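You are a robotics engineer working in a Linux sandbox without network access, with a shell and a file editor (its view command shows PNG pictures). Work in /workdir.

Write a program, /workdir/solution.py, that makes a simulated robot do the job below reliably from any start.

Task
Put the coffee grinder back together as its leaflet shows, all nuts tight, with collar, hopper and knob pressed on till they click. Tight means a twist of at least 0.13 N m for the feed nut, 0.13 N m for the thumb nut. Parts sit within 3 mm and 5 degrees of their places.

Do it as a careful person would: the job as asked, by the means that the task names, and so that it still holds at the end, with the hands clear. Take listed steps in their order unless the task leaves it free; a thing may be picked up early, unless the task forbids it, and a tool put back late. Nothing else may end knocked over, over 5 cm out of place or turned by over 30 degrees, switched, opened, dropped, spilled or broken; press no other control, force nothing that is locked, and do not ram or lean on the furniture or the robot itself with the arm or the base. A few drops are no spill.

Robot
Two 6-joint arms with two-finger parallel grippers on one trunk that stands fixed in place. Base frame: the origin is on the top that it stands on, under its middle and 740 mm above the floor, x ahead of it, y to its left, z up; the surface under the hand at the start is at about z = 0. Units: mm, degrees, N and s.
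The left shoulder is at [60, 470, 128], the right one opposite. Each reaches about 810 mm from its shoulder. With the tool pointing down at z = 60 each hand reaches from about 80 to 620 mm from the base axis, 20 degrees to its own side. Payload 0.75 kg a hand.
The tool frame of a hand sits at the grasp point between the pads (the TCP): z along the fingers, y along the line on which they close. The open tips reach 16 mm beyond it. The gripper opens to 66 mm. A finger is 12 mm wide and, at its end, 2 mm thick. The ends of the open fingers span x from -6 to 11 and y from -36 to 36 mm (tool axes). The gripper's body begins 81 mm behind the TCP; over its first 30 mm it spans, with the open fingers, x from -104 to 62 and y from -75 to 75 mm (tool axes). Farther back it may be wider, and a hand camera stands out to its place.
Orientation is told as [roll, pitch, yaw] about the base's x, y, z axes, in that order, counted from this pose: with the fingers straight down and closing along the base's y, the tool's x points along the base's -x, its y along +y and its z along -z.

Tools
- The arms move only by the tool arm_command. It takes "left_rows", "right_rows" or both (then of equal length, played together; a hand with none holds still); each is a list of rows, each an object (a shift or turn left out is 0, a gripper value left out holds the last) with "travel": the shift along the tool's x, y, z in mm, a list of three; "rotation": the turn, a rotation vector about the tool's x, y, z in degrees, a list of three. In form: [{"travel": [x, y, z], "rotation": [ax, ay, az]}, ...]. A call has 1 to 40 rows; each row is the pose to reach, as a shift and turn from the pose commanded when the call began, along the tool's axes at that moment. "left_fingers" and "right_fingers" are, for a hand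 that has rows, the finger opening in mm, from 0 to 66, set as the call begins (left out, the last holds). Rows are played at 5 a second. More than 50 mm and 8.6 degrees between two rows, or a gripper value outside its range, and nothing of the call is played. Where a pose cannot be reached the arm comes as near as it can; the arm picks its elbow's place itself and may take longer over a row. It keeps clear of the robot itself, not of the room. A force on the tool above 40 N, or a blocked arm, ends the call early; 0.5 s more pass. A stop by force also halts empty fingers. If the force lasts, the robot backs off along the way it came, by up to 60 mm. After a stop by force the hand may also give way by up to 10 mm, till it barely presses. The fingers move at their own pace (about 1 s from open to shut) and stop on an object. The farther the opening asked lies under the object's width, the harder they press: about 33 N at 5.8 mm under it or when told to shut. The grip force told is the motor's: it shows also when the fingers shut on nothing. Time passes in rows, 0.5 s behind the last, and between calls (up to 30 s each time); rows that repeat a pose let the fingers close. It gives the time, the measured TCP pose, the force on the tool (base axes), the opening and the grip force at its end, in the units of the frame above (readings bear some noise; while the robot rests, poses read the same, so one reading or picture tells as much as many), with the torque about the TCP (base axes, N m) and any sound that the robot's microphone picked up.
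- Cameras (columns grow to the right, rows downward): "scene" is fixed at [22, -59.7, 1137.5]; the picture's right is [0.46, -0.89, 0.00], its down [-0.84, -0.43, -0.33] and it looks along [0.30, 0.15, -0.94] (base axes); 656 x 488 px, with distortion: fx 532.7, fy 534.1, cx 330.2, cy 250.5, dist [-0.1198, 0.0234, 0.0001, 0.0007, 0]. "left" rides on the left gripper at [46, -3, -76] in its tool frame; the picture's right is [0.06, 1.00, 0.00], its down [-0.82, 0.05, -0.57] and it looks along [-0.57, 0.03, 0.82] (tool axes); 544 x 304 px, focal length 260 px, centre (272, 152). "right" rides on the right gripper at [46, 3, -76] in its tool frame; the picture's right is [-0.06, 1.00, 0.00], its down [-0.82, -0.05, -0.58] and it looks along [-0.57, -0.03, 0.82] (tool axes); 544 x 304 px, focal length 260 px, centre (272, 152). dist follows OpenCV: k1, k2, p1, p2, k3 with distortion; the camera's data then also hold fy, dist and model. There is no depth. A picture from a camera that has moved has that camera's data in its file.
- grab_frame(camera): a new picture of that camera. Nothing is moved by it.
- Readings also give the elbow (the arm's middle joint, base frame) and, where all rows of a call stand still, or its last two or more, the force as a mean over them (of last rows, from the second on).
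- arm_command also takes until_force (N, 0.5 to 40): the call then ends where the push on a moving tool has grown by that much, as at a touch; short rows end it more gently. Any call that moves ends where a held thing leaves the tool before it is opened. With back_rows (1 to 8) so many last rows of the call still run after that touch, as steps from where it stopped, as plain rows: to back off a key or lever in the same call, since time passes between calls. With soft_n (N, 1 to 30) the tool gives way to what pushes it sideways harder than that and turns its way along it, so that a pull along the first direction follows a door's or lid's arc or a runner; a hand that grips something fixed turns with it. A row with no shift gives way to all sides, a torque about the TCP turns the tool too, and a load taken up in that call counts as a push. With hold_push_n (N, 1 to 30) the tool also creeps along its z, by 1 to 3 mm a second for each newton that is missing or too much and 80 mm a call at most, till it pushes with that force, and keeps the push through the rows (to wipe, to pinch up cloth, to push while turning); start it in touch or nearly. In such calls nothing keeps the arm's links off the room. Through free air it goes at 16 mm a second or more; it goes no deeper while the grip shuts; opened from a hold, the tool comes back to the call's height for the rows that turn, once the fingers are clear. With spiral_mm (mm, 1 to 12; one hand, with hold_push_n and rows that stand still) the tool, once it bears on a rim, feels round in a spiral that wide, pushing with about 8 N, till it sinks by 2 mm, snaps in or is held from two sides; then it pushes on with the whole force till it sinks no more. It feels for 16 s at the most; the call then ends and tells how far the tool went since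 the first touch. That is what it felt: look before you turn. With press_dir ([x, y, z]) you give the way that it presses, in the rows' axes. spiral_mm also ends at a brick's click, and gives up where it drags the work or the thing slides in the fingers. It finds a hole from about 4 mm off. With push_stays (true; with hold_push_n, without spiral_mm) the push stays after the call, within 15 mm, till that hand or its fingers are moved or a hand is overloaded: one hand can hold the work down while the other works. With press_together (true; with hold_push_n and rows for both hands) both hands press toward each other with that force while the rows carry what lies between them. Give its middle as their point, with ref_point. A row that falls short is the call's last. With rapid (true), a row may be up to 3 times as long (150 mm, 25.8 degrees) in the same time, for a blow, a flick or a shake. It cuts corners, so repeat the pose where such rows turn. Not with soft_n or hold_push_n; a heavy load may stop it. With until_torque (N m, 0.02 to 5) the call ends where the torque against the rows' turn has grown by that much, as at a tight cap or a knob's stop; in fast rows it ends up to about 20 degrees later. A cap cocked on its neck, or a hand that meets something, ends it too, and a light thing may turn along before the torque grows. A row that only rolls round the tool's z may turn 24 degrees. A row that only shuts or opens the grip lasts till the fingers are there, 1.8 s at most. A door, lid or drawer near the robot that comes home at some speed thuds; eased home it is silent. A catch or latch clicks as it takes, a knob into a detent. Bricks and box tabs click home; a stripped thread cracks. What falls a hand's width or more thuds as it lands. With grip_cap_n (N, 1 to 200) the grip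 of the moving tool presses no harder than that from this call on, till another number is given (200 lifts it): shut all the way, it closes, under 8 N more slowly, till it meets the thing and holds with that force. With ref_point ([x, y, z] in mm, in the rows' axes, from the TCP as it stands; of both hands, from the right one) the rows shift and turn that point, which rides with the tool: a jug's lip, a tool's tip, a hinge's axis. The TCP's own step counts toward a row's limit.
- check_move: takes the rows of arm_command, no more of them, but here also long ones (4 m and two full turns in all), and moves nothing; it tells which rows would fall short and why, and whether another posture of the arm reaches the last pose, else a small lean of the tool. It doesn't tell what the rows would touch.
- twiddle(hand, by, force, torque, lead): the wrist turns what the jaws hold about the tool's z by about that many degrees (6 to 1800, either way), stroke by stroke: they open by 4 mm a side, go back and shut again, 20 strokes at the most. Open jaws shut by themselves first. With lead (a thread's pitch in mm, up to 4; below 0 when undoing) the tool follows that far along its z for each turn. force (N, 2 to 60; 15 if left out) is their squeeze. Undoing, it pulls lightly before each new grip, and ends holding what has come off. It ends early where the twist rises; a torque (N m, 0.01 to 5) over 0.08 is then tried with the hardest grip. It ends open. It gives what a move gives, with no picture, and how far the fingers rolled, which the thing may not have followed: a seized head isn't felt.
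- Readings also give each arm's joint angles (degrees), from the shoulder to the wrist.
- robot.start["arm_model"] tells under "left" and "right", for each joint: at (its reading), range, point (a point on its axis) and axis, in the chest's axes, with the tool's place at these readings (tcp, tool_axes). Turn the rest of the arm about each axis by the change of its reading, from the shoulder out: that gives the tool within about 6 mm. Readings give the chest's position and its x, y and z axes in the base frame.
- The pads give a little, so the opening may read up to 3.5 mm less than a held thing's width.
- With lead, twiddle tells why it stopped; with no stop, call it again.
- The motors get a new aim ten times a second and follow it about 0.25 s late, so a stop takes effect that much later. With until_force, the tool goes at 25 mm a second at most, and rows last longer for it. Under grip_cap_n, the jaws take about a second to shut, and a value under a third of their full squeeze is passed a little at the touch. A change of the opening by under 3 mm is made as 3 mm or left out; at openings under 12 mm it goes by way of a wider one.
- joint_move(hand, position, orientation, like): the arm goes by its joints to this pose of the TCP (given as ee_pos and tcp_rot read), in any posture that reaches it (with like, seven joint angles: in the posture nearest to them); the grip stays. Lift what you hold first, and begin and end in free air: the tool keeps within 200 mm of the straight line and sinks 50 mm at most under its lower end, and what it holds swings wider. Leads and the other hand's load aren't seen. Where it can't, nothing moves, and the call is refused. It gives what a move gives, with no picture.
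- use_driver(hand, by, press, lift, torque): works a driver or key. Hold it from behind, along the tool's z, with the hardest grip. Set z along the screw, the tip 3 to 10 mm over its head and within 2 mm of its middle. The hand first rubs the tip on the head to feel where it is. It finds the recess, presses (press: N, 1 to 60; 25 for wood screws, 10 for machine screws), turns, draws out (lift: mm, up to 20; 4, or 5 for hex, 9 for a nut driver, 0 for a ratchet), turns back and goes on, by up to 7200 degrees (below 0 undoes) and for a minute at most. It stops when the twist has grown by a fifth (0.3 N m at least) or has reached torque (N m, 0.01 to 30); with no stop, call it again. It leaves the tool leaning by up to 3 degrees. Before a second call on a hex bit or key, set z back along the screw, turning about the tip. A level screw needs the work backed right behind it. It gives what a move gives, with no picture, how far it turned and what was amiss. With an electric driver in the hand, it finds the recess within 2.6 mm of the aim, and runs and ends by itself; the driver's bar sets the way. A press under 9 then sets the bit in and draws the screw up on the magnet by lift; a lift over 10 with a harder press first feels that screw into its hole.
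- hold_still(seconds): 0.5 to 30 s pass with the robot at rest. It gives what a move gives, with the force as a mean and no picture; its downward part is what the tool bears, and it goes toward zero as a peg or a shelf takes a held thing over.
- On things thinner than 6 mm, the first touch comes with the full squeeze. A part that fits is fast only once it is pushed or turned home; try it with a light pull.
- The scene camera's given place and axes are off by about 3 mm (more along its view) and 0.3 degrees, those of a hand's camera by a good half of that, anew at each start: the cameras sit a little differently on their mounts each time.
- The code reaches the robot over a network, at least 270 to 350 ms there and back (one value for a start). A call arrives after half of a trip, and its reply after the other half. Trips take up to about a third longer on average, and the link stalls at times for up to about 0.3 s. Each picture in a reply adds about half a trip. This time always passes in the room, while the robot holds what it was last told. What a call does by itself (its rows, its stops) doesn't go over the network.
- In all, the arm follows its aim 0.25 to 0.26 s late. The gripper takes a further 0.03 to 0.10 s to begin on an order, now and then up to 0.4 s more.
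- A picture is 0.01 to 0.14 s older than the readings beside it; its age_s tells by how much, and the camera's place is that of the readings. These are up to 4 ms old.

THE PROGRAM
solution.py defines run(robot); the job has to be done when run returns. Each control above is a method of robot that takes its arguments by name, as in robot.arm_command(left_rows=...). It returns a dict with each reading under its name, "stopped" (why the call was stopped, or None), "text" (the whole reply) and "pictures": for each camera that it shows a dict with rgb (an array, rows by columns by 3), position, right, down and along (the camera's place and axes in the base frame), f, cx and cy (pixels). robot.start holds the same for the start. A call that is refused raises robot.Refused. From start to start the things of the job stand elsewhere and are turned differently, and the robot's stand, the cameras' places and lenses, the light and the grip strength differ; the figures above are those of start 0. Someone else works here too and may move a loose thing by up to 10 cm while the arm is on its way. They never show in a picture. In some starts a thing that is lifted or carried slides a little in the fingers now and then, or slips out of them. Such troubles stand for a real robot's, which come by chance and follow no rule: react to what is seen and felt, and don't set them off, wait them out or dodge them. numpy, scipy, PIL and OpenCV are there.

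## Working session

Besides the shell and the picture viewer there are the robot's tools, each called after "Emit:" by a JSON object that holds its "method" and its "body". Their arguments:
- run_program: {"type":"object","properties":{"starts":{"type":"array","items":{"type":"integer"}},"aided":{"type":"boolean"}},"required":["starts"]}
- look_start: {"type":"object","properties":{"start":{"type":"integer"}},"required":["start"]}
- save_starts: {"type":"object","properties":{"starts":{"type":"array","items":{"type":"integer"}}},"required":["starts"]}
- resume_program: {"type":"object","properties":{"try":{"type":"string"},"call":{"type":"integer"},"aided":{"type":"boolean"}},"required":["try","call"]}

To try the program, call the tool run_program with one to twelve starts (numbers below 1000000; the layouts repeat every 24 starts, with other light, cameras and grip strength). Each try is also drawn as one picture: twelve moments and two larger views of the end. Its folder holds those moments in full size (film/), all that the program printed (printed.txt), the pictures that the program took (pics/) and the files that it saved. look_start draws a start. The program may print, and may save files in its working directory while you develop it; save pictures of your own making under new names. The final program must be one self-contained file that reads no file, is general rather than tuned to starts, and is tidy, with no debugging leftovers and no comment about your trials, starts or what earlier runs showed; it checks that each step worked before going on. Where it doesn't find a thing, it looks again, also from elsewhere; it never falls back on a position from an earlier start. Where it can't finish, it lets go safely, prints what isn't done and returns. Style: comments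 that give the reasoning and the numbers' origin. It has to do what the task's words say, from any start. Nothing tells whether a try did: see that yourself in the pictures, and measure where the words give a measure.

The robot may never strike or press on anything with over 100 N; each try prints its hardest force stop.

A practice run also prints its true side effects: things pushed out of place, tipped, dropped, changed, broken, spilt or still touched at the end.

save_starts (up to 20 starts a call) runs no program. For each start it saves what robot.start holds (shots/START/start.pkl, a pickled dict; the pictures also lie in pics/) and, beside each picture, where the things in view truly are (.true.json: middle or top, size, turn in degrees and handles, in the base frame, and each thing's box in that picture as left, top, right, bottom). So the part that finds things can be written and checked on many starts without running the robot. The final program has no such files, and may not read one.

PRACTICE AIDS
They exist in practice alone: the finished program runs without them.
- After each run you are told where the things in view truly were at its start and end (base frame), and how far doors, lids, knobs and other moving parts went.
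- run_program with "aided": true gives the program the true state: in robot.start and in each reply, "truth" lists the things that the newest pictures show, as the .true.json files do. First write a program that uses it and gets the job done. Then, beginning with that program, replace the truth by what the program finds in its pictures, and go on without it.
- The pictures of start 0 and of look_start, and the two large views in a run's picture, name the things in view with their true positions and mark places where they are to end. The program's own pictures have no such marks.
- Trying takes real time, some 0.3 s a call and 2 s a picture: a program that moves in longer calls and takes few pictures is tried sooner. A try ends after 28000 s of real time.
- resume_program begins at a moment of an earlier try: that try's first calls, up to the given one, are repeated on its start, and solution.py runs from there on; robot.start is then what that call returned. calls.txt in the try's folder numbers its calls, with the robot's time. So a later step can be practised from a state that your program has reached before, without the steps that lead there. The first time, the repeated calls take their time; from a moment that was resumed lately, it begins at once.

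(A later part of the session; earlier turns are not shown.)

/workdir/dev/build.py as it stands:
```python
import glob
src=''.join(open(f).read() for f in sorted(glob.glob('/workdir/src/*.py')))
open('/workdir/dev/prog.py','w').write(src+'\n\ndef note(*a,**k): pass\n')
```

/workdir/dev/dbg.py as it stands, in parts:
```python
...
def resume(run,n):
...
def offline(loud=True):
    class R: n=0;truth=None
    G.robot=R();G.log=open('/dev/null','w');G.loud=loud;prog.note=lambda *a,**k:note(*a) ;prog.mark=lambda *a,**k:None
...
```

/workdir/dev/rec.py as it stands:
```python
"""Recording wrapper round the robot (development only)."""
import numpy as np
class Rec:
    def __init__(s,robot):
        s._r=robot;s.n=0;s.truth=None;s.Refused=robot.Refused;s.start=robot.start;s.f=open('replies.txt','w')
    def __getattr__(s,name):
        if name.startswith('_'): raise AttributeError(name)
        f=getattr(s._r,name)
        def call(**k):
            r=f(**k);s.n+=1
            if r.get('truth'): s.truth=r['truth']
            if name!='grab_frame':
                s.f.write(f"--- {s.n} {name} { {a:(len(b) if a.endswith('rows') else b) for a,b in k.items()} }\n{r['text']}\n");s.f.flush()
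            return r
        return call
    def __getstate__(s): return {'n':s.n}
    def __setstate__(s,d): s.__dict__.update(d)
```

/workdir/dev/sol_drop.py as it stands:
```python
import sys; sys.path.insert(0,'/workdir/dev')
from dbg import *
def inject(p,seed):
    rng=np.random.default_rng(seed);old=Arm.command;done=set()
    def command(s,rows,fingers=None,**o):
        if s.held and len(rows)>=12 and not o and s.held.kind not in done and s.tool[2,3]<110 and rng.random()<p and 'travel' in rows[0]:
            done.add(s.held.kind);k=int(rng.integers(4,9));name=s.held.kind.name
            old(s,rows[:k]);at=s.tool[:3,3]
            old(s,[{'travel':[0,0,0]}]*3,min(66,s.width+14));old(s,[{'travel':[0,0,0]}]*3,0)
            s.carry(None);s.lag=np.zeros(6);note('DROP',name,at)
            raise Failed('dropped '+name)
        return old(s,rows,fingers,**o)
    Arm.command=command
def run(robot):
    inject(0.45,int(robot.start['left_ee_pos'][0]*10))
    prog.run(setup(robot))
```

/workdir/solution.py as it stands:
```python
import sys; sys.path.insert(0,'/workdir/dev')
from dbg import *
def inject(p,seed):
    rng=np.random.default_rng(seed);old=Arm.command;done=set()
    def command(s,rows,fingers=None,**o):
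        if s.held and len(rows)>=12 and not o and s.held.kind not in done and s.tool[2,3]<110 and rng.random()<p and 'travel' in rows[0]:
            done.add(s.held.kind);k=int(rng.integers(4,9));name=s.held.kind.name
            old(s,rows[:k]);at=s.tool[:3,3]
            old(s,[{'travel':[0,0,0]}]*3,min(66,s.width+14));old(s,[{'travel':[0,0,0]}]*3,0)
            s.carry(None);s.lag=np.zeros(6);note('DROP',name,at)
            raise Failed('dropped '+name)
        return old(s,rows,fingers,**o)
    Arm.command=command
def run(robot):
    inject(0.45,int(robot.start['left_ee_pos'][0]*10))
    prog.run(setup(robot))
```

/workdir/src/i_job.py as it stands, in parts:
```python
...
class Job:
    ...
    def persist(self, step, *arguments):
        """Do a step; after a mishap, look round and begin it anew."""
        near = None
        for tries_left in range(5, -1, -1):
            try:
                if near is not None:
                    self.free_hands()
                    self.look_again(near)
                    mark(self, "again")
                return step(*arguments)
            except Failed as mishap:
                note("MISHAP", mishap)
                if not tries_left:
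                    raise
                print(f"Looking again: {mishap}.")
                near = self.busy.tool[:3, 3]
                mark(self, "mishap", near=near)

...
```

```bash
cd /workdir && cat src/h_plan.py; cat dev/dbg.py; cat dev/release.py
```

```text
# ------------------------------------------------------------------ planning

GRIP = np.array([3.7, 0.0, 13.0])  # the middle of the pads, 3 mm from their tips
NUT_GRIP = np.array([0.0, 0.0, 13.0])  # a nut has to lie on the axis that the wrist turns round
TIPS = np.array([3.7, 0.0, 16.5])
LEANS = (0, 12, -12, 24, -24, 36, -36, 45, 54)
ROOMY = 10.0  # more room than this round the hand is of no further use
SWELL = 1.3  # the bigger a ball of the hand, the less well the shape that it stands for is known


def merit(arm, poses, solids, width, enough=ROOMY):
    """How well the hand suits in all these poses, or -inf where it doesn't fit at all.

    Room counts up to enough; a stretched elbow or a joint near its end counts against it.
    """
    worst = np.inf
    for T in poses:
        q = arm.solve(T)
        if q is None:
            return -np.inf
        balls = arm.balls(q, width, NO_LOAD) * [1, 1, 1, SWELL]
        gap = solids.gaps(balls).min()
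        if gap < 0 or (balls[:, 2] - balls[:, 3]).min() < 0.3:
            return -np.inf
        cramped = np.maximum(15 - np.degrees(np.minimum(q - LOWEST, HIGHEST - q)), 0).sum()
        twisted = np.degrees(abs(q[3]) + 0.3 * abs(q[5]))
        worst = min(worst, min(gap, enough) - 0.2 * cramped - 0.02 * twisted)
    return worst


def body_fits(T, solids):
    """Whether the gripper's body has room in a pose that was corrected after planning."""
    balls = moved(T, BODY_BALLS)
    return min(solids.gaps(balls).min(), (balls[:, 2] - balls[:, 3]).min()) > 3


class Grasp:
    """A way to take a thing: the hand's yaw and lean, and the point on the thing's axis."""

    def __init__(self, thing, yaw, lean, height, width):
        self.thing, self.yaw, self.lean, self.height, self.width = thing, yaw, lean, height, width
        self.first_yaw = heading(thing.pose[:3, 2])
        self.opening = min(66.0, width + 16)

    @property
    def tool(self):
        """The hand's pose; it follows the thing as that is measured anew."""
        thing, yaw = self.thing, self.yaw
        if 6 < thing.tilt < 174:
            yaw += wrap(heading(thing.pose[:3, 2]) - self.first_yaw, 180)
        R = tool_axes(yaw, self.lean)
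        on_axis = thing.kind in NUTS and thing.stands and not self.lean
        T = pose(apply(thing.pose, [0, 0, self.height]) - R @ (NUT_GRIP if on_axis else GRIP), R)
        # On a low thing a leaning hand grips a little higher, to keep its tips off the ground.
        ground = apply(thing.pose, thing.shape.rims[0])[:, 2].min()
        return shifted(T, np.clip(ground + 1.2 - apply(T, [TIP_NEAR, TIP_FAR])[:, 2].min(), 0, 3) * UP)

    @property
    def hold(self):
        """The thing's pose in the hand."""
        return inv(self.tool) @ self.thing.pose

    def backed(self, by=None):
        """The hand drawn back along its fingers; by default to where it takes its last look."""
        return self.tool @ pose((0, 0, -(by or 40 + self.thing.shape.height - self.height)))

    @property
    def way(self):
        return [self.tool, self.backed(20), self.backed()]


def grasps(arm, thing, solids):
    """The ways in which the arm can take a loose thing, the best first."""
    kind, shape = thing.kind, thing.shape
    along = heading(thing.pose[:3, 2])
    # The fingers close square to the axis, or else along it.
    yaws = (along, along + 180) if 6 < thing.tilt < 174 else range(0, 360, 15)
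    ways = [(yaw, *kind.grip_at(thing.tilt)) for yaw in yaws]
    if abs(thing.tilt - 90) < 12 and shape.height < 60:
        ways += [(along + k, shape.height / 2, shape.height) for k in (90, 270)]
    found = []
    for (yaw, height, width), lean in itertools.product(ways, LEANS if thing.stands else LEANS + (-45, 60)):
        grasp = Grasp(thing, yaw, lean, height, width)
        poses = grasp.way
        grasp.merit = merit(arm, poses, solids, grasp.opening)
        if grasp.merit == -np.inf and arm.solve(poses[0]) is not None:
            grasp.opening = min(66.0, width + 7)
            grasp.merit = merit(arm, poses, solids, grasp.opening) - 6
        if grasp.merit > -np.inf:
            grasp.merit -= 0.1 * abs(lean) + 8 * sum(
                np.linalg.norm(turn_of(poses[0][:3, :3] @ R.T)) < 35 for R in thing.missed)
            found.append(grasp)
    return sorted(found, key=lambda g: -g.merit)


def best_seating(arm, kind, grinder, seat, solids, hold, width):
    """The merit of a hold for putting a part in its seat, and the hand's pose there."""
    best = -np.inf, None
    for spin in range(0, 360, 10 if kind.round else 120):
        tool = grinder.pose @ seat @ upright(0, 0, 0, spin) @ inv(hold)
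        good = merit(arm, way_in(kind, grinder, tool), solids, min(66, width + 4))
        best = max(best, (good, tool), key=lambda b: b[0])
    # A leaning hand aims less well. Beyond 24 degrees ahead its camera looks over the seat,
    # and beyond 12 back the arm is stretched and soft.
    lean = np.degrees(np.arcsin(-hold[0, 2]))
    return best[0] - 0.1 * abs(lean) - 0.2 * max(lean - 24, 0) - 0.3 * max(-12 - lean, 0), best[1]


def places_for(arms, kind, spots, tilt, solids):
    """These spots in every turn, each after its bonus, the best first.

    A part that is not set upright is to be turned on next, by a hand that has taken it leaning
    back, so there has to be room for that hand. It can end leaning ahead by 66 degrees where it
    holds the part 19 mm up, else by 54.
    """
    lean = -45 if tilt > 135 else -24 if kind.grip_height > 19 else -36
    found = []
    for (spot, bonus), yaw in itertools.product(spots, range(0, 360, 20)):
        if tilt in kind.rests[1:]:
            grasp = Grasp(Thing(kind, resting(kind, spot, tilt, yaw)), yaw, lean, *kind.grip_at(tilt))
            bonus += max(-50, *(merit(arm, grasp.way, solids, grasp.opening) - ROOMY - 5 * k
                                for k, arm in enumerate(arms)))
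        found.append((bonus, upright(*spot, 0, yaw)))
    return sorted(found, key=lambda f: -f[0])


def best_rest(arm, kind, tilt, places, solids, hold, width):
    """The merit and the pose of the best way to set a held part down at that tilt."""
    best, width = (-np.inf, None), min(66, width + 10)
    # The part is spun about its axis till the fingers close level, or, held by its ends,
    # point down.
    spin = -heading(hold[2]) if abs(hold[1, 2]) > 0.7 else 90 - heading(hold[1])
    for flip in (0, 180) if tilt % 180 else (0,):
        lying = resting(kind, (0, 0), tilt, 0, spin + flip)
        balls = moved(lying @ inv(hold), hand_balls(width))
        # Where the hand would touch the table first, the part may fall the last 3 mm.
        fall = max(0.6 - (balls[:, 2] - SWELL * balls[:, 3]).min(), 0)
        for bonus, place in places if fall < 3 else ():
            if bonus + ROOMY - 2 * fall > best[0]:
                goal = place @ shifted(lying, fall * UP)
                tool = goal @ inv(hold)
                good = merit(arm, [tool, shifted(tool, 30 * UP)], solids, width)
                best = max(best, (good + bonus - 2 * fall, goal), key=lambda b: b[0])
    return best


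def best_pair(options, rate):
    """The grasp that suits best together with what is to follow; rate tells that from a hold.

    Returns the sum of both merits, the grasp and what rate gave for it.
    """
    best, known = (-np.inf, None, None), set()
    for grasp in options:
        hold = grasp.hold
        # A round thing is held alike whenever its axis lies alike in the hand.
        key = tuple(np.round(hold[:3, 2 if grasp.thing.kind.round else slice(3)].ravel(), 1))
        if key not in known and grasp.merit + ROOMY > best[0]:
            known.add(key)
            good, outcome = rate(hold, grasp.width)
            best = max(best, (grasp.merit + good, grasp, outcome), key=lambda b: b[0])
    return best


def shadow(poses, width):
    """The room that the hand takes in these poses, as far as loose things reach up."""
    balls = np.vstack([moved(T, hand_balls(width)) for T in poses])
    return Solids([(x, y, r, z - r - 10, 200) for x, y, z, r in balls if z - r < 90])


def aligned(goal, hold, tool, round_part=True):
    """A goal pose of a held part, spun about its own axis so that the hand is turned as in
    that pose of the tool. A part with three ears may be spun by thirds only."""
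    M = goal[:3, :3].T @ tool[:3, :3] @ hold[:3, :3]
    spin = np.degrees(np.arctan2(M[1, 0] - M[0, 1], M[0, 0] + M[1, 1]))
    return goal @ upright(0, 0, 0, spin if round_part else spin - wrap(spin, 120))


def way_out(kind, tool):
    """The shift that takes the opened hand clear of a part in its seat."""
    return -45 * tool[:3, 2] if kind in (SPOUT, CUP) else 45 * UP


def way_in(kind, grinder, tool):
    """The hand's poses on a part's way to its seat, and on its own way out."""
    if kind is CUP:  # the spout hangs over its place
        shifts = [11 * UP + 50 * grinder.pose[:3, 0], 11 * UP, 0 * UP]
    else:
        shifts = np.outer([kind.approach, kind.approach / 2, kind.rest if kind is BURR else 0], UP)
    if kind in (SPOUT, CUP):
        shifts = [*shifts, way_out(kind, tool)]
    return [shifted(tool, by) for by in shifts]
"""Development helpers: notes, overlays, checkpoints."""
import sys,pickle,io,os,json,time;sys.path.insert(0,'/workdir/dev')
import prog
from prog import *
from rec import Rec
from PIL import Image
np.set_printoptions(precision=1,suppress=True,linewidth=200)
class G: robot=None;log=None
def fmt(a):
    if isinstance(a,(float,np.floating)): return f'{a:.2f}'
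    if isinstance(a,np.ndarray): return '['+' '.join(f'{x:.1f}' for x in a.ravel())+']'
    return str(a)
def draw(view,items,screens=(),k=2):
    im=cv2.resize(view.rgb,None,fx=k,fy=k,interpolation=cv2.INTER_CUBIC)
    if im.mean()<100: im=(255*(im/255.)**0.7).astype(np.uint8)
    for i,((sh,T),col) in enumerate(zip(items,[(0,255,0),(255,0,255),(0,255,255)]*9)):
        _,uv,n=outline_in(view,sh,T,screens if i==0 else ())
        for p in (uv+.5)*k-.5: cv2.circle(im,tuple(np.round(p*8).astype(int)),6,col,-1,cv2.LINE_AA,3)
    return im[::-1,::-1]
def note(*a,view=None,items=(),screens=(),show=False):
    line=f'{G.robot.n} '+' '.join(map(fmt,a))
    if items and a[0] in ('hold','held','inspect','locate') and G.robot.truth:
        sh,T=items[0];m=apply(T,[0,0,sh.height/2])
        o=min(G.robot.truth,key=lambda o:np.linalg.norm(o['centre']-m)+50*(a[1].split()[-1] not in o['name']))
        line+=f" TRUE {fmt(o['centre']-m)} tilt {o.get('tilt')}"
    if show or G.loud: print(line)
    G.log.write(line+'\n');G.log.flush()
    if view is not None: Image.fromarray(draw(view,items,screens)).save(f'n{G.robot.n:04d}_{a[0]}.jpg',quality=88)
class P(pickle.Pickler):
    def persistent_id(s,o):
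        if isinstance(o,Kind): return KINDS.index(o)
        if isinstance(o,Rec): return 'robot'
class U(pickle.Unpickler):
    def persistent_load(s,i): return G.robot if i=='robot' else KINDS[i]
def dump(o,f):
    with open(f,'wb') as h: P(h).dump(o)
def undump(f): return U(open(f,'rb')).load()
def mark(job,name,**extra):
    dump((job,extra),f'ck{G.robot.n:04d}.pkl');note('MARK',name)
def setup(robot,loud=False):
    G.robot=Rec(robot);G.log=open('log.txt','w');G.loud=loud;prog.note=note;prog.mark=mark;return G.robot
def resume(run,n):
    job,extra=undump(f'/workdir/runs/{run}/ck{n:04d}.pkl')
    if G.robot: G.robot.n=n
    for t in job.loose: t.shape=t.kind.shape;t.missed=getattr(t,'missed',[])
    job.room=Solids(STAND,job.room.boxes)
    for a in job.arms:
        if not hasattr(a,'clicked'): a.clicked=False
    if not hasattr(job,'rounds'): job.rounds=1
    if not hasattr(job,'in_seat'): job.in_seat=False;job.busy=job.left
    g=Grinder(job.grinder.pose)
    for p in job.grinder.parts: g.add(Thing(p.kind,min(p.kind.seats,key=lambda s:np.abs(s-p.pose).sum())))
    job.grinder=g
    return job,extra
def some(robot,kinds):
    job=Job(robot);job.begin();mark(job,'begun')
    for kind,seat in STEPS:
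        if kind in kinds:
            try: job.persist(job.put_in,kind,seat)
            except Failed as e: note('FAILED',e,show=True);job.free_hands()
    job.withdraw()
def go(job):
    try: job.assemble();print('DONE')
    except Failed as e: note('FAILED',e,show=True)
    job.withdraw()
def offline(loud=True):
    class R: n=0;truth=None
    G.robot=R();G.log=open('/dev/null','w');G.loud=loud;prog.note=lambda *a,**k:note(*a) ;prog.mark=lambda *a,**k:None
def ck(run,n):
    import glob
    m=max(k for k in (int(f[-8:-4]) for f in glob.glob(f'/workdir/runs/{run}/ck*.pkl')) if k<=n)
    return resume(run,m)
def grabs(run):
    return [int(l.split()[0]) for l in open(f'/workdir/runs/{run}/calls.txt') if 'grab_frame' in l]
def load_view(run,n,job):
    """The picture grabbed in call n."""
    import glob
    d=f'/workdir/runs/{run}';k=grabs(run).index(n)
    fs=sorted((f for f in glob.glob(f'{d}/pics/*.png') if '/000_' not in f),key=lambda f:int(f.split('/')[-1].split('_')[0]));assert len(fs)==len(grabs(run)),(len(fs),len(grabs(run)));f=fs[k];side=f.split('_')[-1][:-4]
    p=json.load(open(f[:-3]+'json'));p['rgb']=np.array(Image.open(f).convert('RGB'))
    arm=getattr(job,side);w=66
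    for l in open(d+'/replies.txt'):
        if l.startswith('--- ') and int(l.split()[1])>n: break
        if l.startswith(side+'_gripper_width'): w=float(l.split()[1])
    arm.q=inverse(side,camera_pose(p)@inv(arm.told_mount));arm.width=w
    return View(arm,p)
"""src/*.py without the development notes -> /workdir/final.py"""
import ast,glob,re
src=''.join(open(f).read() for f in sorted(glob.glob('/workdir/src/*.py')))
lines=src.split('\n');drop=set()
for n in ast.walk(ast.parse(src)):
    if isinstance(n,ast.Expr) and isinstance(n.value,ast.Call) and getattr(n.value.func,'id','') in ('note','mark'):
        drop|=set(range(n.lineno-1,n.end_lineno))
drop|={i for i,l in enumerate(lines) if l.rstrip().endswith('# dev')}
out='\n'.join(l for i,l in enumerate(lines) if i not in drop)
out=re.sub(r'\n+(# -{20,} )',r'\n\n\n\1',out)
t=ast.parse(out)
open('/workdir/final.py','w').write(out)
for f in ast.walk(t):
    if isinstance(f,ast.FunctionDef):
        st={n.id for n in ast.walk(f) if isinstance(n,ast.Name) and isinstance(n.ctx,ast.Store)}|{a.arg for a in f.args.args}
        ld={n.id for n in ast.walk(f) if isinstance(n,ast.Name) and isinstance(n.ctx,ast.Load)}
        u=st-ld-{'_','self'}
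        if u: print('unused in',f.name,u)
print(len(out.split('\n')),'lines; long:',[i+1 for i,l in enumerate(out.split('\n')) if len(l)>105])
```

```bash
cd /workdir && ls runs | tail -12; grep -nE "DROP|examine|MISHAP|gone|stage|hunt" runs/043_start19/log.txt | head -70; ls runs/043_start19 | head -20; cat dev/t_first.py
```

```text
041_start12
041_start13
041_start14
041_start15
041_start16
041_start17
041_start9
042_start17
043_start1
043_start17
043_start19
043_start2
3:64 stage knob left 18.69 30 0 25.60 [190.0 240.0 0.0] 0
7:80 DROP knob [445.6 203.0 148.8]
8:80 MISHAP dropped knob
10:148 hunt knob [450.0 186.0 6.0] 0.72
11:158 examine knob [449.2 182.7 8.6] 4 0.69 [449.1 182.6 7.9] 179.67
14:158 stage upper burr holder left 17.37 330 0 35.80 [420.0 530.0 0.0] 0
18:170 DROP upper burr holder [423.6 403.2 85.6]
19:170 MISHAP dropped upper burr holder
21:240 gone die spring 0.03
22:240 hunt die spring [420.0 399.0 6.0] 0.00
23:240 hunt die spring [513.0 396.0 6.0] 0.00
24:240 hunt die spring [510.0 444.0 6.0] 0.00
25:240 hunt die spring [513.0 345.0 6.0] 0.00
26:240 hunt die spring [513.0 318.0 6.0] 0.00
27:240 hunt die spring [513.0 288.0 6.0] 0.00
28:240 hunt die spring [513.0 534.0 6.0] 0.00
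29:240 hunt die spring [513.0 264.0 6.0] 0.00
30:240 hunt die spring [513.0 558.0 6.0] 0.00
31:240 hunt die spring [513.0 240.0 6.0] 0.00
32:240 hunt die spring [222.0 417.0 6.0] 0.38
33:250 examine die spring [205.2 416.8 10.2] 4 0.36 [204.6 415.0 10.1] 90.30
34:250 hunt upper burr holder [420.0 399.0 6.0] 0.55
35:258 examine upper burr holder [416.9 397.1 18.2] 4 0.60 [416.7 397.1 18.7] 4.50
38:258 stage upper burr holder left 17.56 345 0 35.80 [420.0 530.0 0.0] 0
46:276 MISHAP no hand can bring the knob nearer
50:342 MISHAP no hand can bring the knob nearer
54:414 MISHAP no hand can bring the knob nearer
58:484 MISHAP no hand can bring the knob nearer
calls.txt
ck0064.pkl
ck0080.pkl
ck0158.pkl
ck0170.pkl
ck0258.pkl
ck0276.pkl
ck0342.pkl
ck0414.pkl
ck0484.pkl
film
film.png
log.txt
n0067_locate.jpg
n0076_hold.jpg
n0158_examine.jpg
n0160_locate.jpg
n0166_hold.jpg
n0250_examine.jpg
n0258_examine.jpg
from dbg import *
import glob
offline()
for run in sys.argv[1:]:
    n=min(int(f[-8:-4]) for f in glob.glob(f'/workdir/runs/{run}/ck*.pkl'))
    job,_=resume(run,n)
    views=[load_view(run,k,job) for k in grabs(run) if k<=n]
    old=job.loose;job.loose=[]
    table=TableMap(views);lumps=job.lumps(table);scr=[job.grinder.screen]
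    sites=[]
    for point,radius in lumps:
        near=best_views(views,point+5*UP,0.7*radius,scr,6)
        hues=table.hue[np.linalg.norm(table.cells-point,axis=2)<radius]
        kind=THUMB_NUT;shape=kind.shape
        if near:
            ok=abs(radius-8-shape.radius)<7+0.25*shape.height,(hues@shape.hue).max()>0.15*shape.hue@shape.hue
            if ok[1]:
                s,T=identify(kind,point,near,scr)
                if s>0.15: sites.append((round(s,2),point[:2].round().tolist(),round(radius),ok[0],Thing(kind,T).middle[:2].round().tolist(),len(near),round(np.linalg.norm(near[0].eye-point))))
    print(run,'tape',job.tape)
    for s in sorted(sites,reverse=True)[:8]: print('   ',s)
    sc=[]
    for t in old:
        near=best_views(views,t.middle,t.shape.radius,scr,6)
        sc.append((round(search(t.shape,[t.pose],near,grid(1,1),scr)[1],2),t.kind.name))
    print('  ',sorted(sc)[:6])
```

```bash
cd /workdir && ls runs/043_start19 | tail -8; cat runs/043_start19/printed.txt | tail -40; cd dev; OMP_NUM_THREADS=1 python -c "
from dbg import *
offline()
job,_=resume('043_start19',170)
for t in job.loose: print(t.kind.name,t.middle,t.tilt)
"
```

```text
n0258_examine.jpg
n0260_locate.jpg
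n0267_hold.jpg
n0270_held.jpg
pics
printed.txt
replies.txt
solution.py
Looking again: dropped knob.
Looking again: dropped upper burr holder.
Looking again: no hand can bring the knob nearer.
Looking again: no hand can bring the knob nearer.
Looking again: no hand can bring the knob nearer.
Stopped: no hand can bring the knob nearer. Not put in: thrust washer, burr carrier, lower burr, feed nut, die spring, die spring, die spring, upper burr holder, thumb nut, thumb nut, thumb nut, grind collar, hopper, bean guard, hopper lid, brush, knob, spout, dosing cup
dosing cup [460.6 -52.1  27.4] 0.00011459665254114654
grind collar [170.5 -76.    6.2] 0.00011459665254114654
thrust washer [495.   96.3   4. ] 0.00011459665254114654
hopper lid [ 483.9 -197.8   14.4] 0.00011459665254114654
burr carrier [298.1 490.8   6.2] 0.00011459665254114654
spout [174.4 375.9  20.8] 0.00011459665254114654
bean guard [358.5 -52.2  10.8] 0.00011459665254114654
hopper [646.   42.   29.8] 0.00011459665254114654
feed nut [292.7 337.8  12.6] 0.00011459665254114654
die spring [127.4 350.3   7.2] 0.00011459665254114654
die spring [437.1 420.1   7.2] 0.00011459665254114654
brush [176.   -3.8  33. ] 0.00011459665254114654
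die spring [206.6 418.    7.2] 0.00011459665254114654
lower burr [111.8 169.1   4. ] 0.00011459665254114654
thumb nut [ 351.9 -118.5    9.6] 90.0
thumb nut [ 373.9 -174.2    9.6] 90.0
thumb nut [185.4  95.    9.6] 90.0
knob [449.1 182.6   7.9] 179.6722808864014
```

View /workdir/runs/043_start19/n0250_examine.jpg

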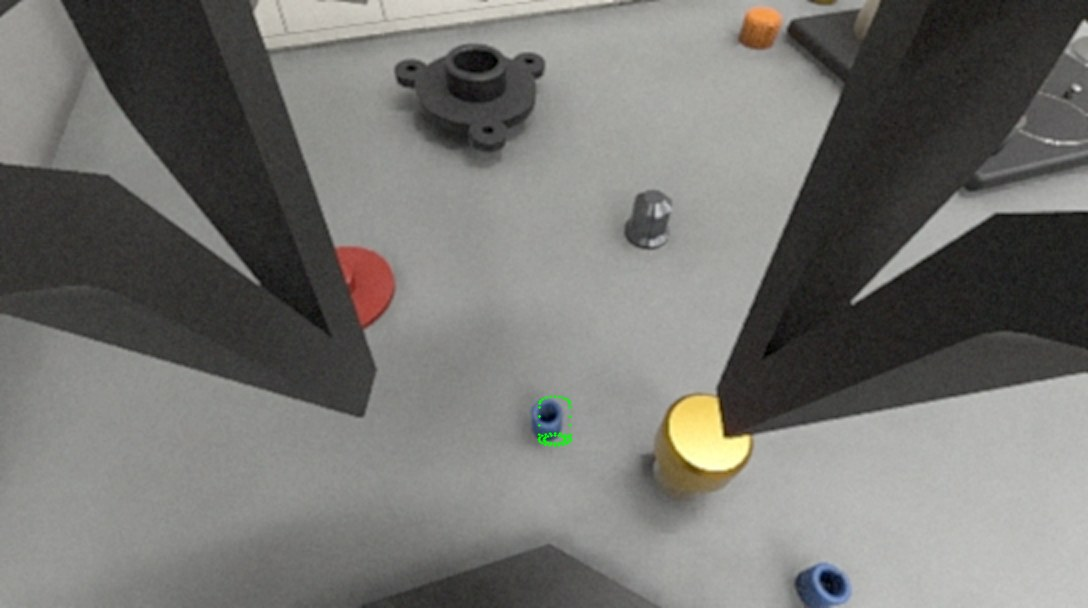

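```bash
cd /workdir && sed -i 's/for tries_left in range(5, -1, -1):/for tries_left in range(7, -1, -1):/' src/i_job.py && python dev/build.py && cp dev/sol_drop.py solution.py
```

```text
(no output)
```

Emit:
{"method": "run_program", "body": {"starts": [19,1,2,17], "aided": true}}

```text
start 19: the program ran to its end; ended at 1621 s after 704 calls; force stops 0; side effects: none; picture: runs/044_start19/film.png
truly, at the start (base frame, mm): grinder motor base middle [356.0, 80.0, 88.0], turned -90.0 degrees; burr carrier middle [296.0, 489.0, 6.0], turned -180.0 degrees; lower burr middle [109.0, 167.0, 4.0], turned -155.0 degrees; die spring middle [125.0, 348.0, 8.0], turned -72.0 degrees; die spring middle [204.0, 416.0, 8.0], turned 113.0 degrees; die spring middle [435.0, 418.0, 8.0], turned -46.0 degrees; upper burr holder middle [396.0, 315.0, 17.0], turned -49.0 degrees; bean guard middle [355.0, -54.0, 11.0], turned 165.0 degrees; hopper lid middle [480.0, -200.0, 15.0], turned 93.0 degrees; grounds spout middle [172.0, 374.0, 21.0], turned -4.0 degrees; cleaning brush middle [173.0, -5.0, 34.0], turned 165.0 degrees; dosing cup middle [457.0, -54.0, 28.0], turned -12.0 degrees; feed nut middle [290.0, 336.0, 13.0], turned -76.0 degrees; thumb nut middle [183.0, 93.0, 10.0], turned -69.0 degrees; thumb nut middle [348.0, -120.0, 10.0], turned 57.0 degrees; thumb nut middle [370.0, -176.0, 10.0], turned 31.0 degrees
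truly, at the end (base frame, mm): grinder motor base middle [369.0, 154.0, 88.0], turned -88.0 degrees; burr carrier middle [296.0, 489.0, 6.0], turned -180.0 degrees; lower burr middle [109.0, 167.0, 4.0], turned -155.0 degrees; die spring middle [125.0, 348.0, 8.0], turned -72.0 degrees; die spring middle [204.0, 416.0, 8.0], turned 113.0 degrees; die spring middle [435.0, 418.0, 8.0], turned -46.0 degrees; upper burr holder middle [396.0, 315.0, 17.0], turned -49.0 degrees; bean guard middle [355.0, -54.0, 11.0], turned 165.0 degrees; hopper lid middle [480.0, -200.0, 15.0], turned 93.0 degrees; grounds spout middle [172.0, 374.0, 21.0], turned -4.0 degrees; cleaning brush middle [173.0, -5.0, 34.0], turned 165.0 degrees; dosing cup middle [457.0, -54.0, 28.0], turned -12.0 degrees; feed nut middle [290.0, 336.0, 13.0], turned -76.0 degrees; thumb nut middle [183.0, 93.0, 10.0], turned -69.0 degrees; thumb nut middle [348.0, -120.0, 10.0], turned 57.0 degrees; thumb nut middle [370.0, -176.0, 10.0], turned 31.0 degrees
Looking again: dropped knob.
Looking again: dropped thrust washer.
Looking again: no hand can bring the thrust washer nearer.
Looking again: no hand can bring the thrust washer nearer.
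Looking again: no hand can bring the thrust washer nearer.
Looking again: no hand can bring the thrust washer nearer.
Looking again: no hand can bring the thrust washer nearer.
Looking again: no hand can bring the thrust washer nearer.
Stopped: no hand can bring the thrust washer nearer. Not put in: thrust washer, burr carrier, lower burr, feed nut, die spring, die spring, die spring, upper burr holder, thumb nut, thumb nut, thumb nut, grind collar, hopper, bean guard, hopper lid, brush, knob, spout, dosing cup

start 1: the program ran to its end; ended at 3994 s after 1768 calls; force stops 0; side effects: none; picture: runs/044_start1/film.png
truly, at the start (base frame, mm): grinder motor base middle [362.0, 25.0, 88.0], turned -90.0 degrees; thrust washer middle [438.0, 159.0, 4.0], turned -94.0 degrees; burr carrier middle [204.0, 302.0, 6.0], turned 45.0 degrees; lower burr middle [372.0, 432.0, 4.0], turned -110.0 degrees; die spring middle [574.0, 37.0, 8.0], turned -72.0 degrees; die spring middle [434.0, 403.0, 8.0], turned 42.0 degrees; upper burr holder middle [433.0, 307.0, 17.0], turned -119.0 degrees; bean guard middle [524.0, -87.0, 11.0], turned -50.0 degrees; hopper lid middle [193.0, -117.0, 15.0], turned 89.0 degrees; grounds spout middle [280.0, 281.0, 21.0], turned 46.0 degrees; cleaning brush middle [271.0, 134.0, 34.0], turned 80.0 degrees; dosing cup middle [420.0, -190.0, 28.0], turned -76.0 degrees; feed nut middle [319.0, 226.0, 13.0], turned 53.0 degrees; thumb nut middle [265.0, 205.0, 10.0], turned 137.0 degrees; thumb nut middle [197.0, -183.0, 10.0], turned 92.0 degrees; thumb nut middle [155.0, -15.0, 10.0], turned 35.0 degrees
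truly, at the end (base frame, mm): grinder motor base middle [310.0, 86.0, 88.0], turned -87.0 degrees; lower burr middle [345.0, 88.0, 141.0], turned 6.0 degrees; die spring middle [325.0, 51.0, 150.0], turned 3.0 degrees; upper burr holder middle [340.0, 81.0, 164.0], turned 153.0 degrees; bean guard middle [344.0, 88.0, 214.0], turned 180.0 degrees; hopper lid middle [289.0, -38.0, 15.0], turned 101.0 degrees; grounds spout middle [266.0, 84.0, 116.0], turned -72.0 degrees; cleaning brush middle [243.0, 140.0, 48.0], turned 152.0 degrees; dosing cup middle [324.0, -209.0, 27.0], turned -37.0 degrees; thumb nut middle [325.0, 50.0, 179.0], turned 38.0 degrees; thumb nut middle [321.0, 123.0, 179.0], turned 27.0 degrees; grind collar middle [344.0, 88.0, 172.0], turned 38.0 degrees; bean hopper middle [344.0, 88.0, 203.0], turned 141.0 degrees; speed knob middle [250.0, 24.0, 24.0], turned -149.0 degrees; glass carafe middle [245.0, -460.0, 30.0], turned -90.0 degrees; amber grounds glass middle [335.0, -545.0, 28.0], turned -90.0 degrees
Looking again: dropped brush.
Looking again: dropped lower burr.
Looking again: dropped die spring.
Looking again: dropped thumb nut.
Looking again: dropped hopper.
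Looking again: dropped bean guard.
Looking again: dropped hopper lid.
Looking again: dropped dosing cup.
The grinder is put together.

start 2: the program ran to its end; ended at 3850 s after 1506 calls; force stops 0; side effects: none; picture: runs/044_start2/film.png
truly, at the start (base frame, mm): grinder motor base middle [398.0, 106.0, 88.0], turned -93.0 degrees; thrust washer middle [403.0, 243.0, 4.0], turned -124.0 degrees; burr carrier middle [188.0, 269.0, 6.0], turned -1.0 degrees; lower burr middle [271.0, 375.0, 4.0], turned 85.0 degrees; die spring middle [446.0, 234.0, 8.0], turned 122.0 degrees; upper burr holder middle [391.0, 409.0, 17.0], turned 146.0 degrees; bean guard middle [100.0, -27.0, 11.0], turned 110.0 degrees; hopper lid middle [475.0, -80.0, 15.0], turned -172.0 degrees; grounds spout middle [383.0, -38.0, 21.0], turned -168.0 degrees; cleaning brush middle [545.0, -67.0, 34.0], turned -94.0 degrees; dosing cup middle [593.0, 79.0, 28.0], turned -114.0 degrees; feed nut middle [272.0, 47.0, 13.0], turned -90.0 degrees; thumb nut middle [235.0, -76.0, 10.0], turned -127.0 degrees; thumb nut middle [96.0, -209.0, 10.0], turned -61.0 degrees; thumb nut middle [247.0, 182.0, 10.0], turned 21.0 degrees; grind collar middle [206.0, -3.0, 7.0], turned -46.0 degrees
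truly, at the end (base frame, mm): grinder motor base middle [382.0, 174.0, 88.0], turned -87.0 degrees; burr carrier middle [416.0, 176.0, 139.0], turned 23.0 degrees; lower burr middle [330.0, 281.0, 18.0], turned 86.0 degrees; die spring middle [251.0, 252.0, 8.0], turned 72.0 degrees; upper burr holder middle [391.0, 409.0, 17.0], turned 146.0 degrees; bean guard middle [100.0, -27.0, 11.0], turned 110.0 degrees; hopper lid middle [302.0, 502.0, 15.0], turned 13.0 degrees; grounds spout middle [383.0, -37.0, 21.0], turned -167.0 degrees; cleaning brush middle [122.0, 130.0, 34.0], turned -59.0 degrees; dosing cup middle [593.0, 79.0, 28.0], turned -114.0 degrees; feed nut middle [272.0, 47.0, 13.0], turned -90.0 degrees; thumb nut middle [235.0, -76.0, 10.0], turned -127.0 degrees; thumb nut middle [96.0, -209.0, 10.0], turned -61.0 degrees; thumb nut middle [247.0, 182.0, 10.0], turned 21.0 degrees; grind collar middle [206.0, -3.0, 7.0], turned -46.0 degrees; bean hopper middle [339.0, -174.0, 30.0], turned -109.0 degrees
Looking again: dropped hopper lid.
Looking again: dropped lower burr.
Looking again: the fingers did not close on the lower burr.
Looking again: the fingers did not close on the lower burr.
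Looking again: the lower burr is not where it was.
Looking again: the fingers did not close on the lower burr.
Looking again: the lower burr is not where it was.
Looking again: the lower burr is not where it was.
Stopped: the fingers did not close on the lower burr. Not put in: lower burr, feed nut, die spring, die spring, die spring, upper burr holder, thumb nut, thumb nut, thumb nut, grind collar, hopper, bean guard, hopper lid, brush, knob, spout, dosing cup

start 17: the program ran to its end; ended at 4970 s after 2244 calls; force stops 0; side effects: none; picture: runs/044_start17/film.png
truly, at the start (base frame, mm): grinder motor base middle [359.0, 30.0, 88.0], turned -89.0 degrees; thrust washer middle [335.0, 248.0, 4.0], turned 137.0 degrees; burr carrier middle [145.0, 359.0, 6.0], turned -75.0 degrees; lower burr middle [49.0, 186.0, 4.0], turned -119.0 degrees; die spring middle [352.0, 392.0, 8.0], turned 110.0 degrees; die spring middle [325.0, 446.0, 8.0], turned -178.0 degrees; upper burr holder middle [443.0, 291.0, 17.0], turned 79.0 degrees; bean guard middle [176.0, 18.0, 11.0], turned -39.0 degrees; hopper lid middle [585.0, -16.0, 15.0], turned 43.0 degrees; grounds spout middle [264.0, 221.0, 21.0], turned -2.0 degrees; cleaning brush middle [307.0, -180.0, 34.0], turned 44.0 degrees; dosing cup middle [362.0, -268.0, 28.0], turned -172.0 degrees; feed nut middle [366.0, 174.0, 13.0], turned 124.0 degrees; thumb nut middle [247.0, -219.0, 10.0], turned -122.0 degrees; thumb nut middle [327.0, -123.0, 10.0], turned -179.0 degrees; thumb nut middle [245.0, -116.0, 10.0], turned -41.0 degrees
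truly, at the end (base frame, mm): grinder motor base middle [320.0, 102.0, 88.0], turned -80.0 degrees; burr carrier middle [354.0, 108.0, 139.0], turned -55.0 degrees; lower burr middle [354.0, 109.0, 141.0], turned -112.0 degrees; die spring middle [327.0, 140.0, 150.0], turned -23.0 degrees; upper burr holder middle [348.0, 115.0, 164.0], turned 40.0 degrees; bean guard middle [352.0, 109.0, 214.0], turned 116.0 degrees; hopper lid middle [211.0, 21.0, 18.0], turned -158.0 degrees; grounds spout middle [276.0, 94.0, 116.0], turned 50.0 degrees; cleaning brush middle [247.0, 147.0, 48.0], turned 84.0 degrees; dosing cup middle [266.0, 91.0, 42.0], turned 9.0 degrees; feed nut middle [354.0, 108.0, 158.0], turned 37.0 degrees; thumb nut middle [326.0, 140.0, 179.0], turned 167.0 degrees; thumb nut middle [395.0, 115.0, 179.0], turned 41.0 degrees; thumb nut middle [339.0, 68.0, 179.0], turned -162.0 degrees; grind collar middle [354.0, 109.0, 172.0], turned 89.0 degrees; bean hopper middle [354.0, 109.0, 203.0], turned 32.0 degrees
Looking again: the hopper is not where it was.
Looking again: dropped feed nut.
Looking again: dropped lower burr.
Looking again: dropped die spring.
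Looking again: the upper burr holder does not go into its place.
Looking again: dropped upper burr holder.
Looking again: dropped thumb nut.
Looking again: stopped in row 1 (left hand): the held thing left the tool; the commanded pose is now the measured one.
Looking again: dropped bean guard.
Looking again: dropped hopper lid.
Looking again: dropped knob.
Looking again: dropped spout.
The grinder is put together.
```

```bash
cd /workdir; for s in 1 17; do echo == $s; grep -nE "DROP|examine|MISHAP|gone|stage|inspect (hopper lid|dosing)|hunt (hopper lid|dosing)" runs/044_start$s/log.txt | tail -32; done
```

```text
== 1
174:504 DROP die spring [338.9 343.9 130.2]
175:504 MISHAP dropped die spring
181:584 examine die spring [307.4 283.0 5.8] 4 0.59 [307.4 283.1 6.0] 89.42
220:640 stage die spring left 4.91 62.25 -36 11.60 [310.0 370.0 0.0] 0
264:700 stage spout left 19.60 315 0 28 [320.0 360.0 0.0] 0
271:715 stage brush left -1.98 141.64 -24 17.80 [360.0 270.0 0.0] 0
278:734 stage thumb nut left 17.46 47.31 0 26.80 [246.7 251.6 9.6] 90
285:750 stage thumb nut left 14.51 -120.00 -24 19.40 [410.0 390.0 0.0] 0
289:760 DROP thumb nut [244.8 248.4 92.2]
290:760 MISHAP dropped thumb nut
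295:842 examine thumb nut [202.7 280.7 9.8] 4 0.56 [202.7 280.6 10.2] 89.62
297:842 stage thumb nut left 14.86 -92.94 -24 19.40 [270.0 280.0 0.0] 0
349:948 stage thumb nut left 18.36 -55.30 0 26.80 [192.3 253.2 9.6] 90
356:963 stage thumb nut left 14.68 -100.00 -24 19.40 [410.0 390.0 0.0] 0
406:1074 stage thumb nut right 16.04 92.53 0 19.40 [147.7 73.2 9.6] 90
413:1093 stage thumb nut left 14.51 -80.00 -24 19.40 [400.0 410.0 0.0] 0
488:1249 DROP hopper [224.9 -70.2 202.1]
489:1249 MISHAP dropped hopper
494:1331 examine hopper [184.4 -64.1 26.3] 4 0.72 [184.1 -64.1 26.6] 57.57
496:1331 stage hopper left 17.67 5.73 0 60 [220.0 260.0 0.0] 0
529:1382 stage bean guard right 14.44 45 12 10.20 [140.0 10.0 0.0] 0
533:1396 DROP bean guard [499.7 -104.8 202.7]
534:1396 MISHAP dropped bean guard
539:1478 examine bean guard [503.8 -108.4 11.1] 4 0.62 [503.7 -107.8 11.1] 0.59
541:1478 stage bean guard right 14.70 180 0 10.20 [140.0 10.0 0.0] 0
571:1532 DROP hopper lid [277.7 -47.8 199.0]
572:1532 MISHAP dropped hopper lid
575:1608 inspect hopper lid 0.30 0.50 1.81 [0.0 0.2 -4.6] 1.07 TRUE [-2.2 -3.2 -23.2] tilt 0
632:1684 stage dosing cup right 16.16 45 0 53.80 [140.0 10.0 0.0] 0
636:1700 DROP dosing cup [387.6 -126.4 150.3]
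637:1700 MISHAP dropped dosing cup
640:1767 inspect dosing cup 0.43 0.52 1.44 [0.0 -0.3 -0.4] 2.08 TRUE [-12.6 55.0 6.9] tilt 0
== 17
390:1073 stage thumb nut right 10.23 0.71 -24 19.40 [120.0 -70.0 0.0] 0
442:1191 stage thumb nut right 13.85 147.89 0 26.80 [89.7 98.6 9.6] 90
450:1211 stage thumb nut left 14.96 -40.00 -24 19.40 [140.0 180.0 0.0] 0
454:1225 DROP thumb nut [112.1 79.5 144.3]
455:1225 MISHAP dropped thumb nut
460:1309 examine thumb nut [121.0 45.8 10.0] 4 0.51 [121.0 45.4 10.2] 90.27
462:1309 stage thumb nut left 18.24 406.27 0 26.80 [137.7 133.2 9.6] 90
466:1320 MISHAP stopped in row 1 (left hand): the held thing left the tool; the commanded pose is now the measured one
471:1399 examine thumb nut [117.1 28.5 9.5] 4 0.52 [117.1 28.2 9.8] 90.22
473:1399 stage thumb nut left 16.80 405.20 -12 26.80 [137.7 133.2 9.6] 90
480:1417 stage thumb nut left 15.41 -80.00 -24 19.40 [90.0 160.0 0.0] 0
531:1522 stage grind collar right 13.90 45 12 53.40 [120.0 130.0 0.0] 0
558:1564 stage hopper right 13.71 30 12 60 [120.0 130.0 0.0] 0
607:1645 DROP bean guard [248.3 25.7 190.6]
608:1645 MISHAP dropped bean guard
613:1723 examine bean guard [218.1 36.4 18.3] 4 0.76 [218.0 36.2 19.3] 18.42
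633:1747 stage hopper lid right 11.21 45 36 20 [150.0 10.0 0.0] 0
645:1779 DROP hopper lid [268.9 32.4 229.1]
646:1779 MISHAP dropped hopper lid
649:1853 inspect hopper lid 0.30 0.50 1.86 [-0.2 -0.3 -4.2] 0.99 TRUE [-4.9 -0.1 -23.4] tilt 0
652:1853 stage brush right 17.99 45 0 17.80 [170.0 0.0 0.0] 0
681:1905 DROP knob [280.3 330.6 127.8]
682:1905 MISHAP dropped knob
687:1976 examine knob [292.3 330.4 11.3] 4 0.66 [292.2 329.9 10.2] 179.56
689:1976 stage knob left 13.50 315 -36 25.60 [297.3 336.1 12.8] 90
696:1992 stage knob left 13.62 40.00 45 25.60 [290.0 330.0 0.0] 0
742:2071 DROP spout [206.1 183.0 97.8]
743:2071 MISHAP dropped spout
748:2153 examine spout [212.6 202.7 13.1] 4 0.56 [212.5 202.1 13.8] 80.20
750:2153 stage spout left 15.73 83.84 -12 28 [240.0 250.0 0.0] 0
775:2197 stage dosing cup right 17.26 30 0 53.80 [150.0 10.0 0.0] 0
797:2243 inspect dosing cup 0.74 0.74 2.18 [-0.4 1.5 -0.1] 0.56 TRUE [-2.3 -0.4 -0.0] tilt 0
```

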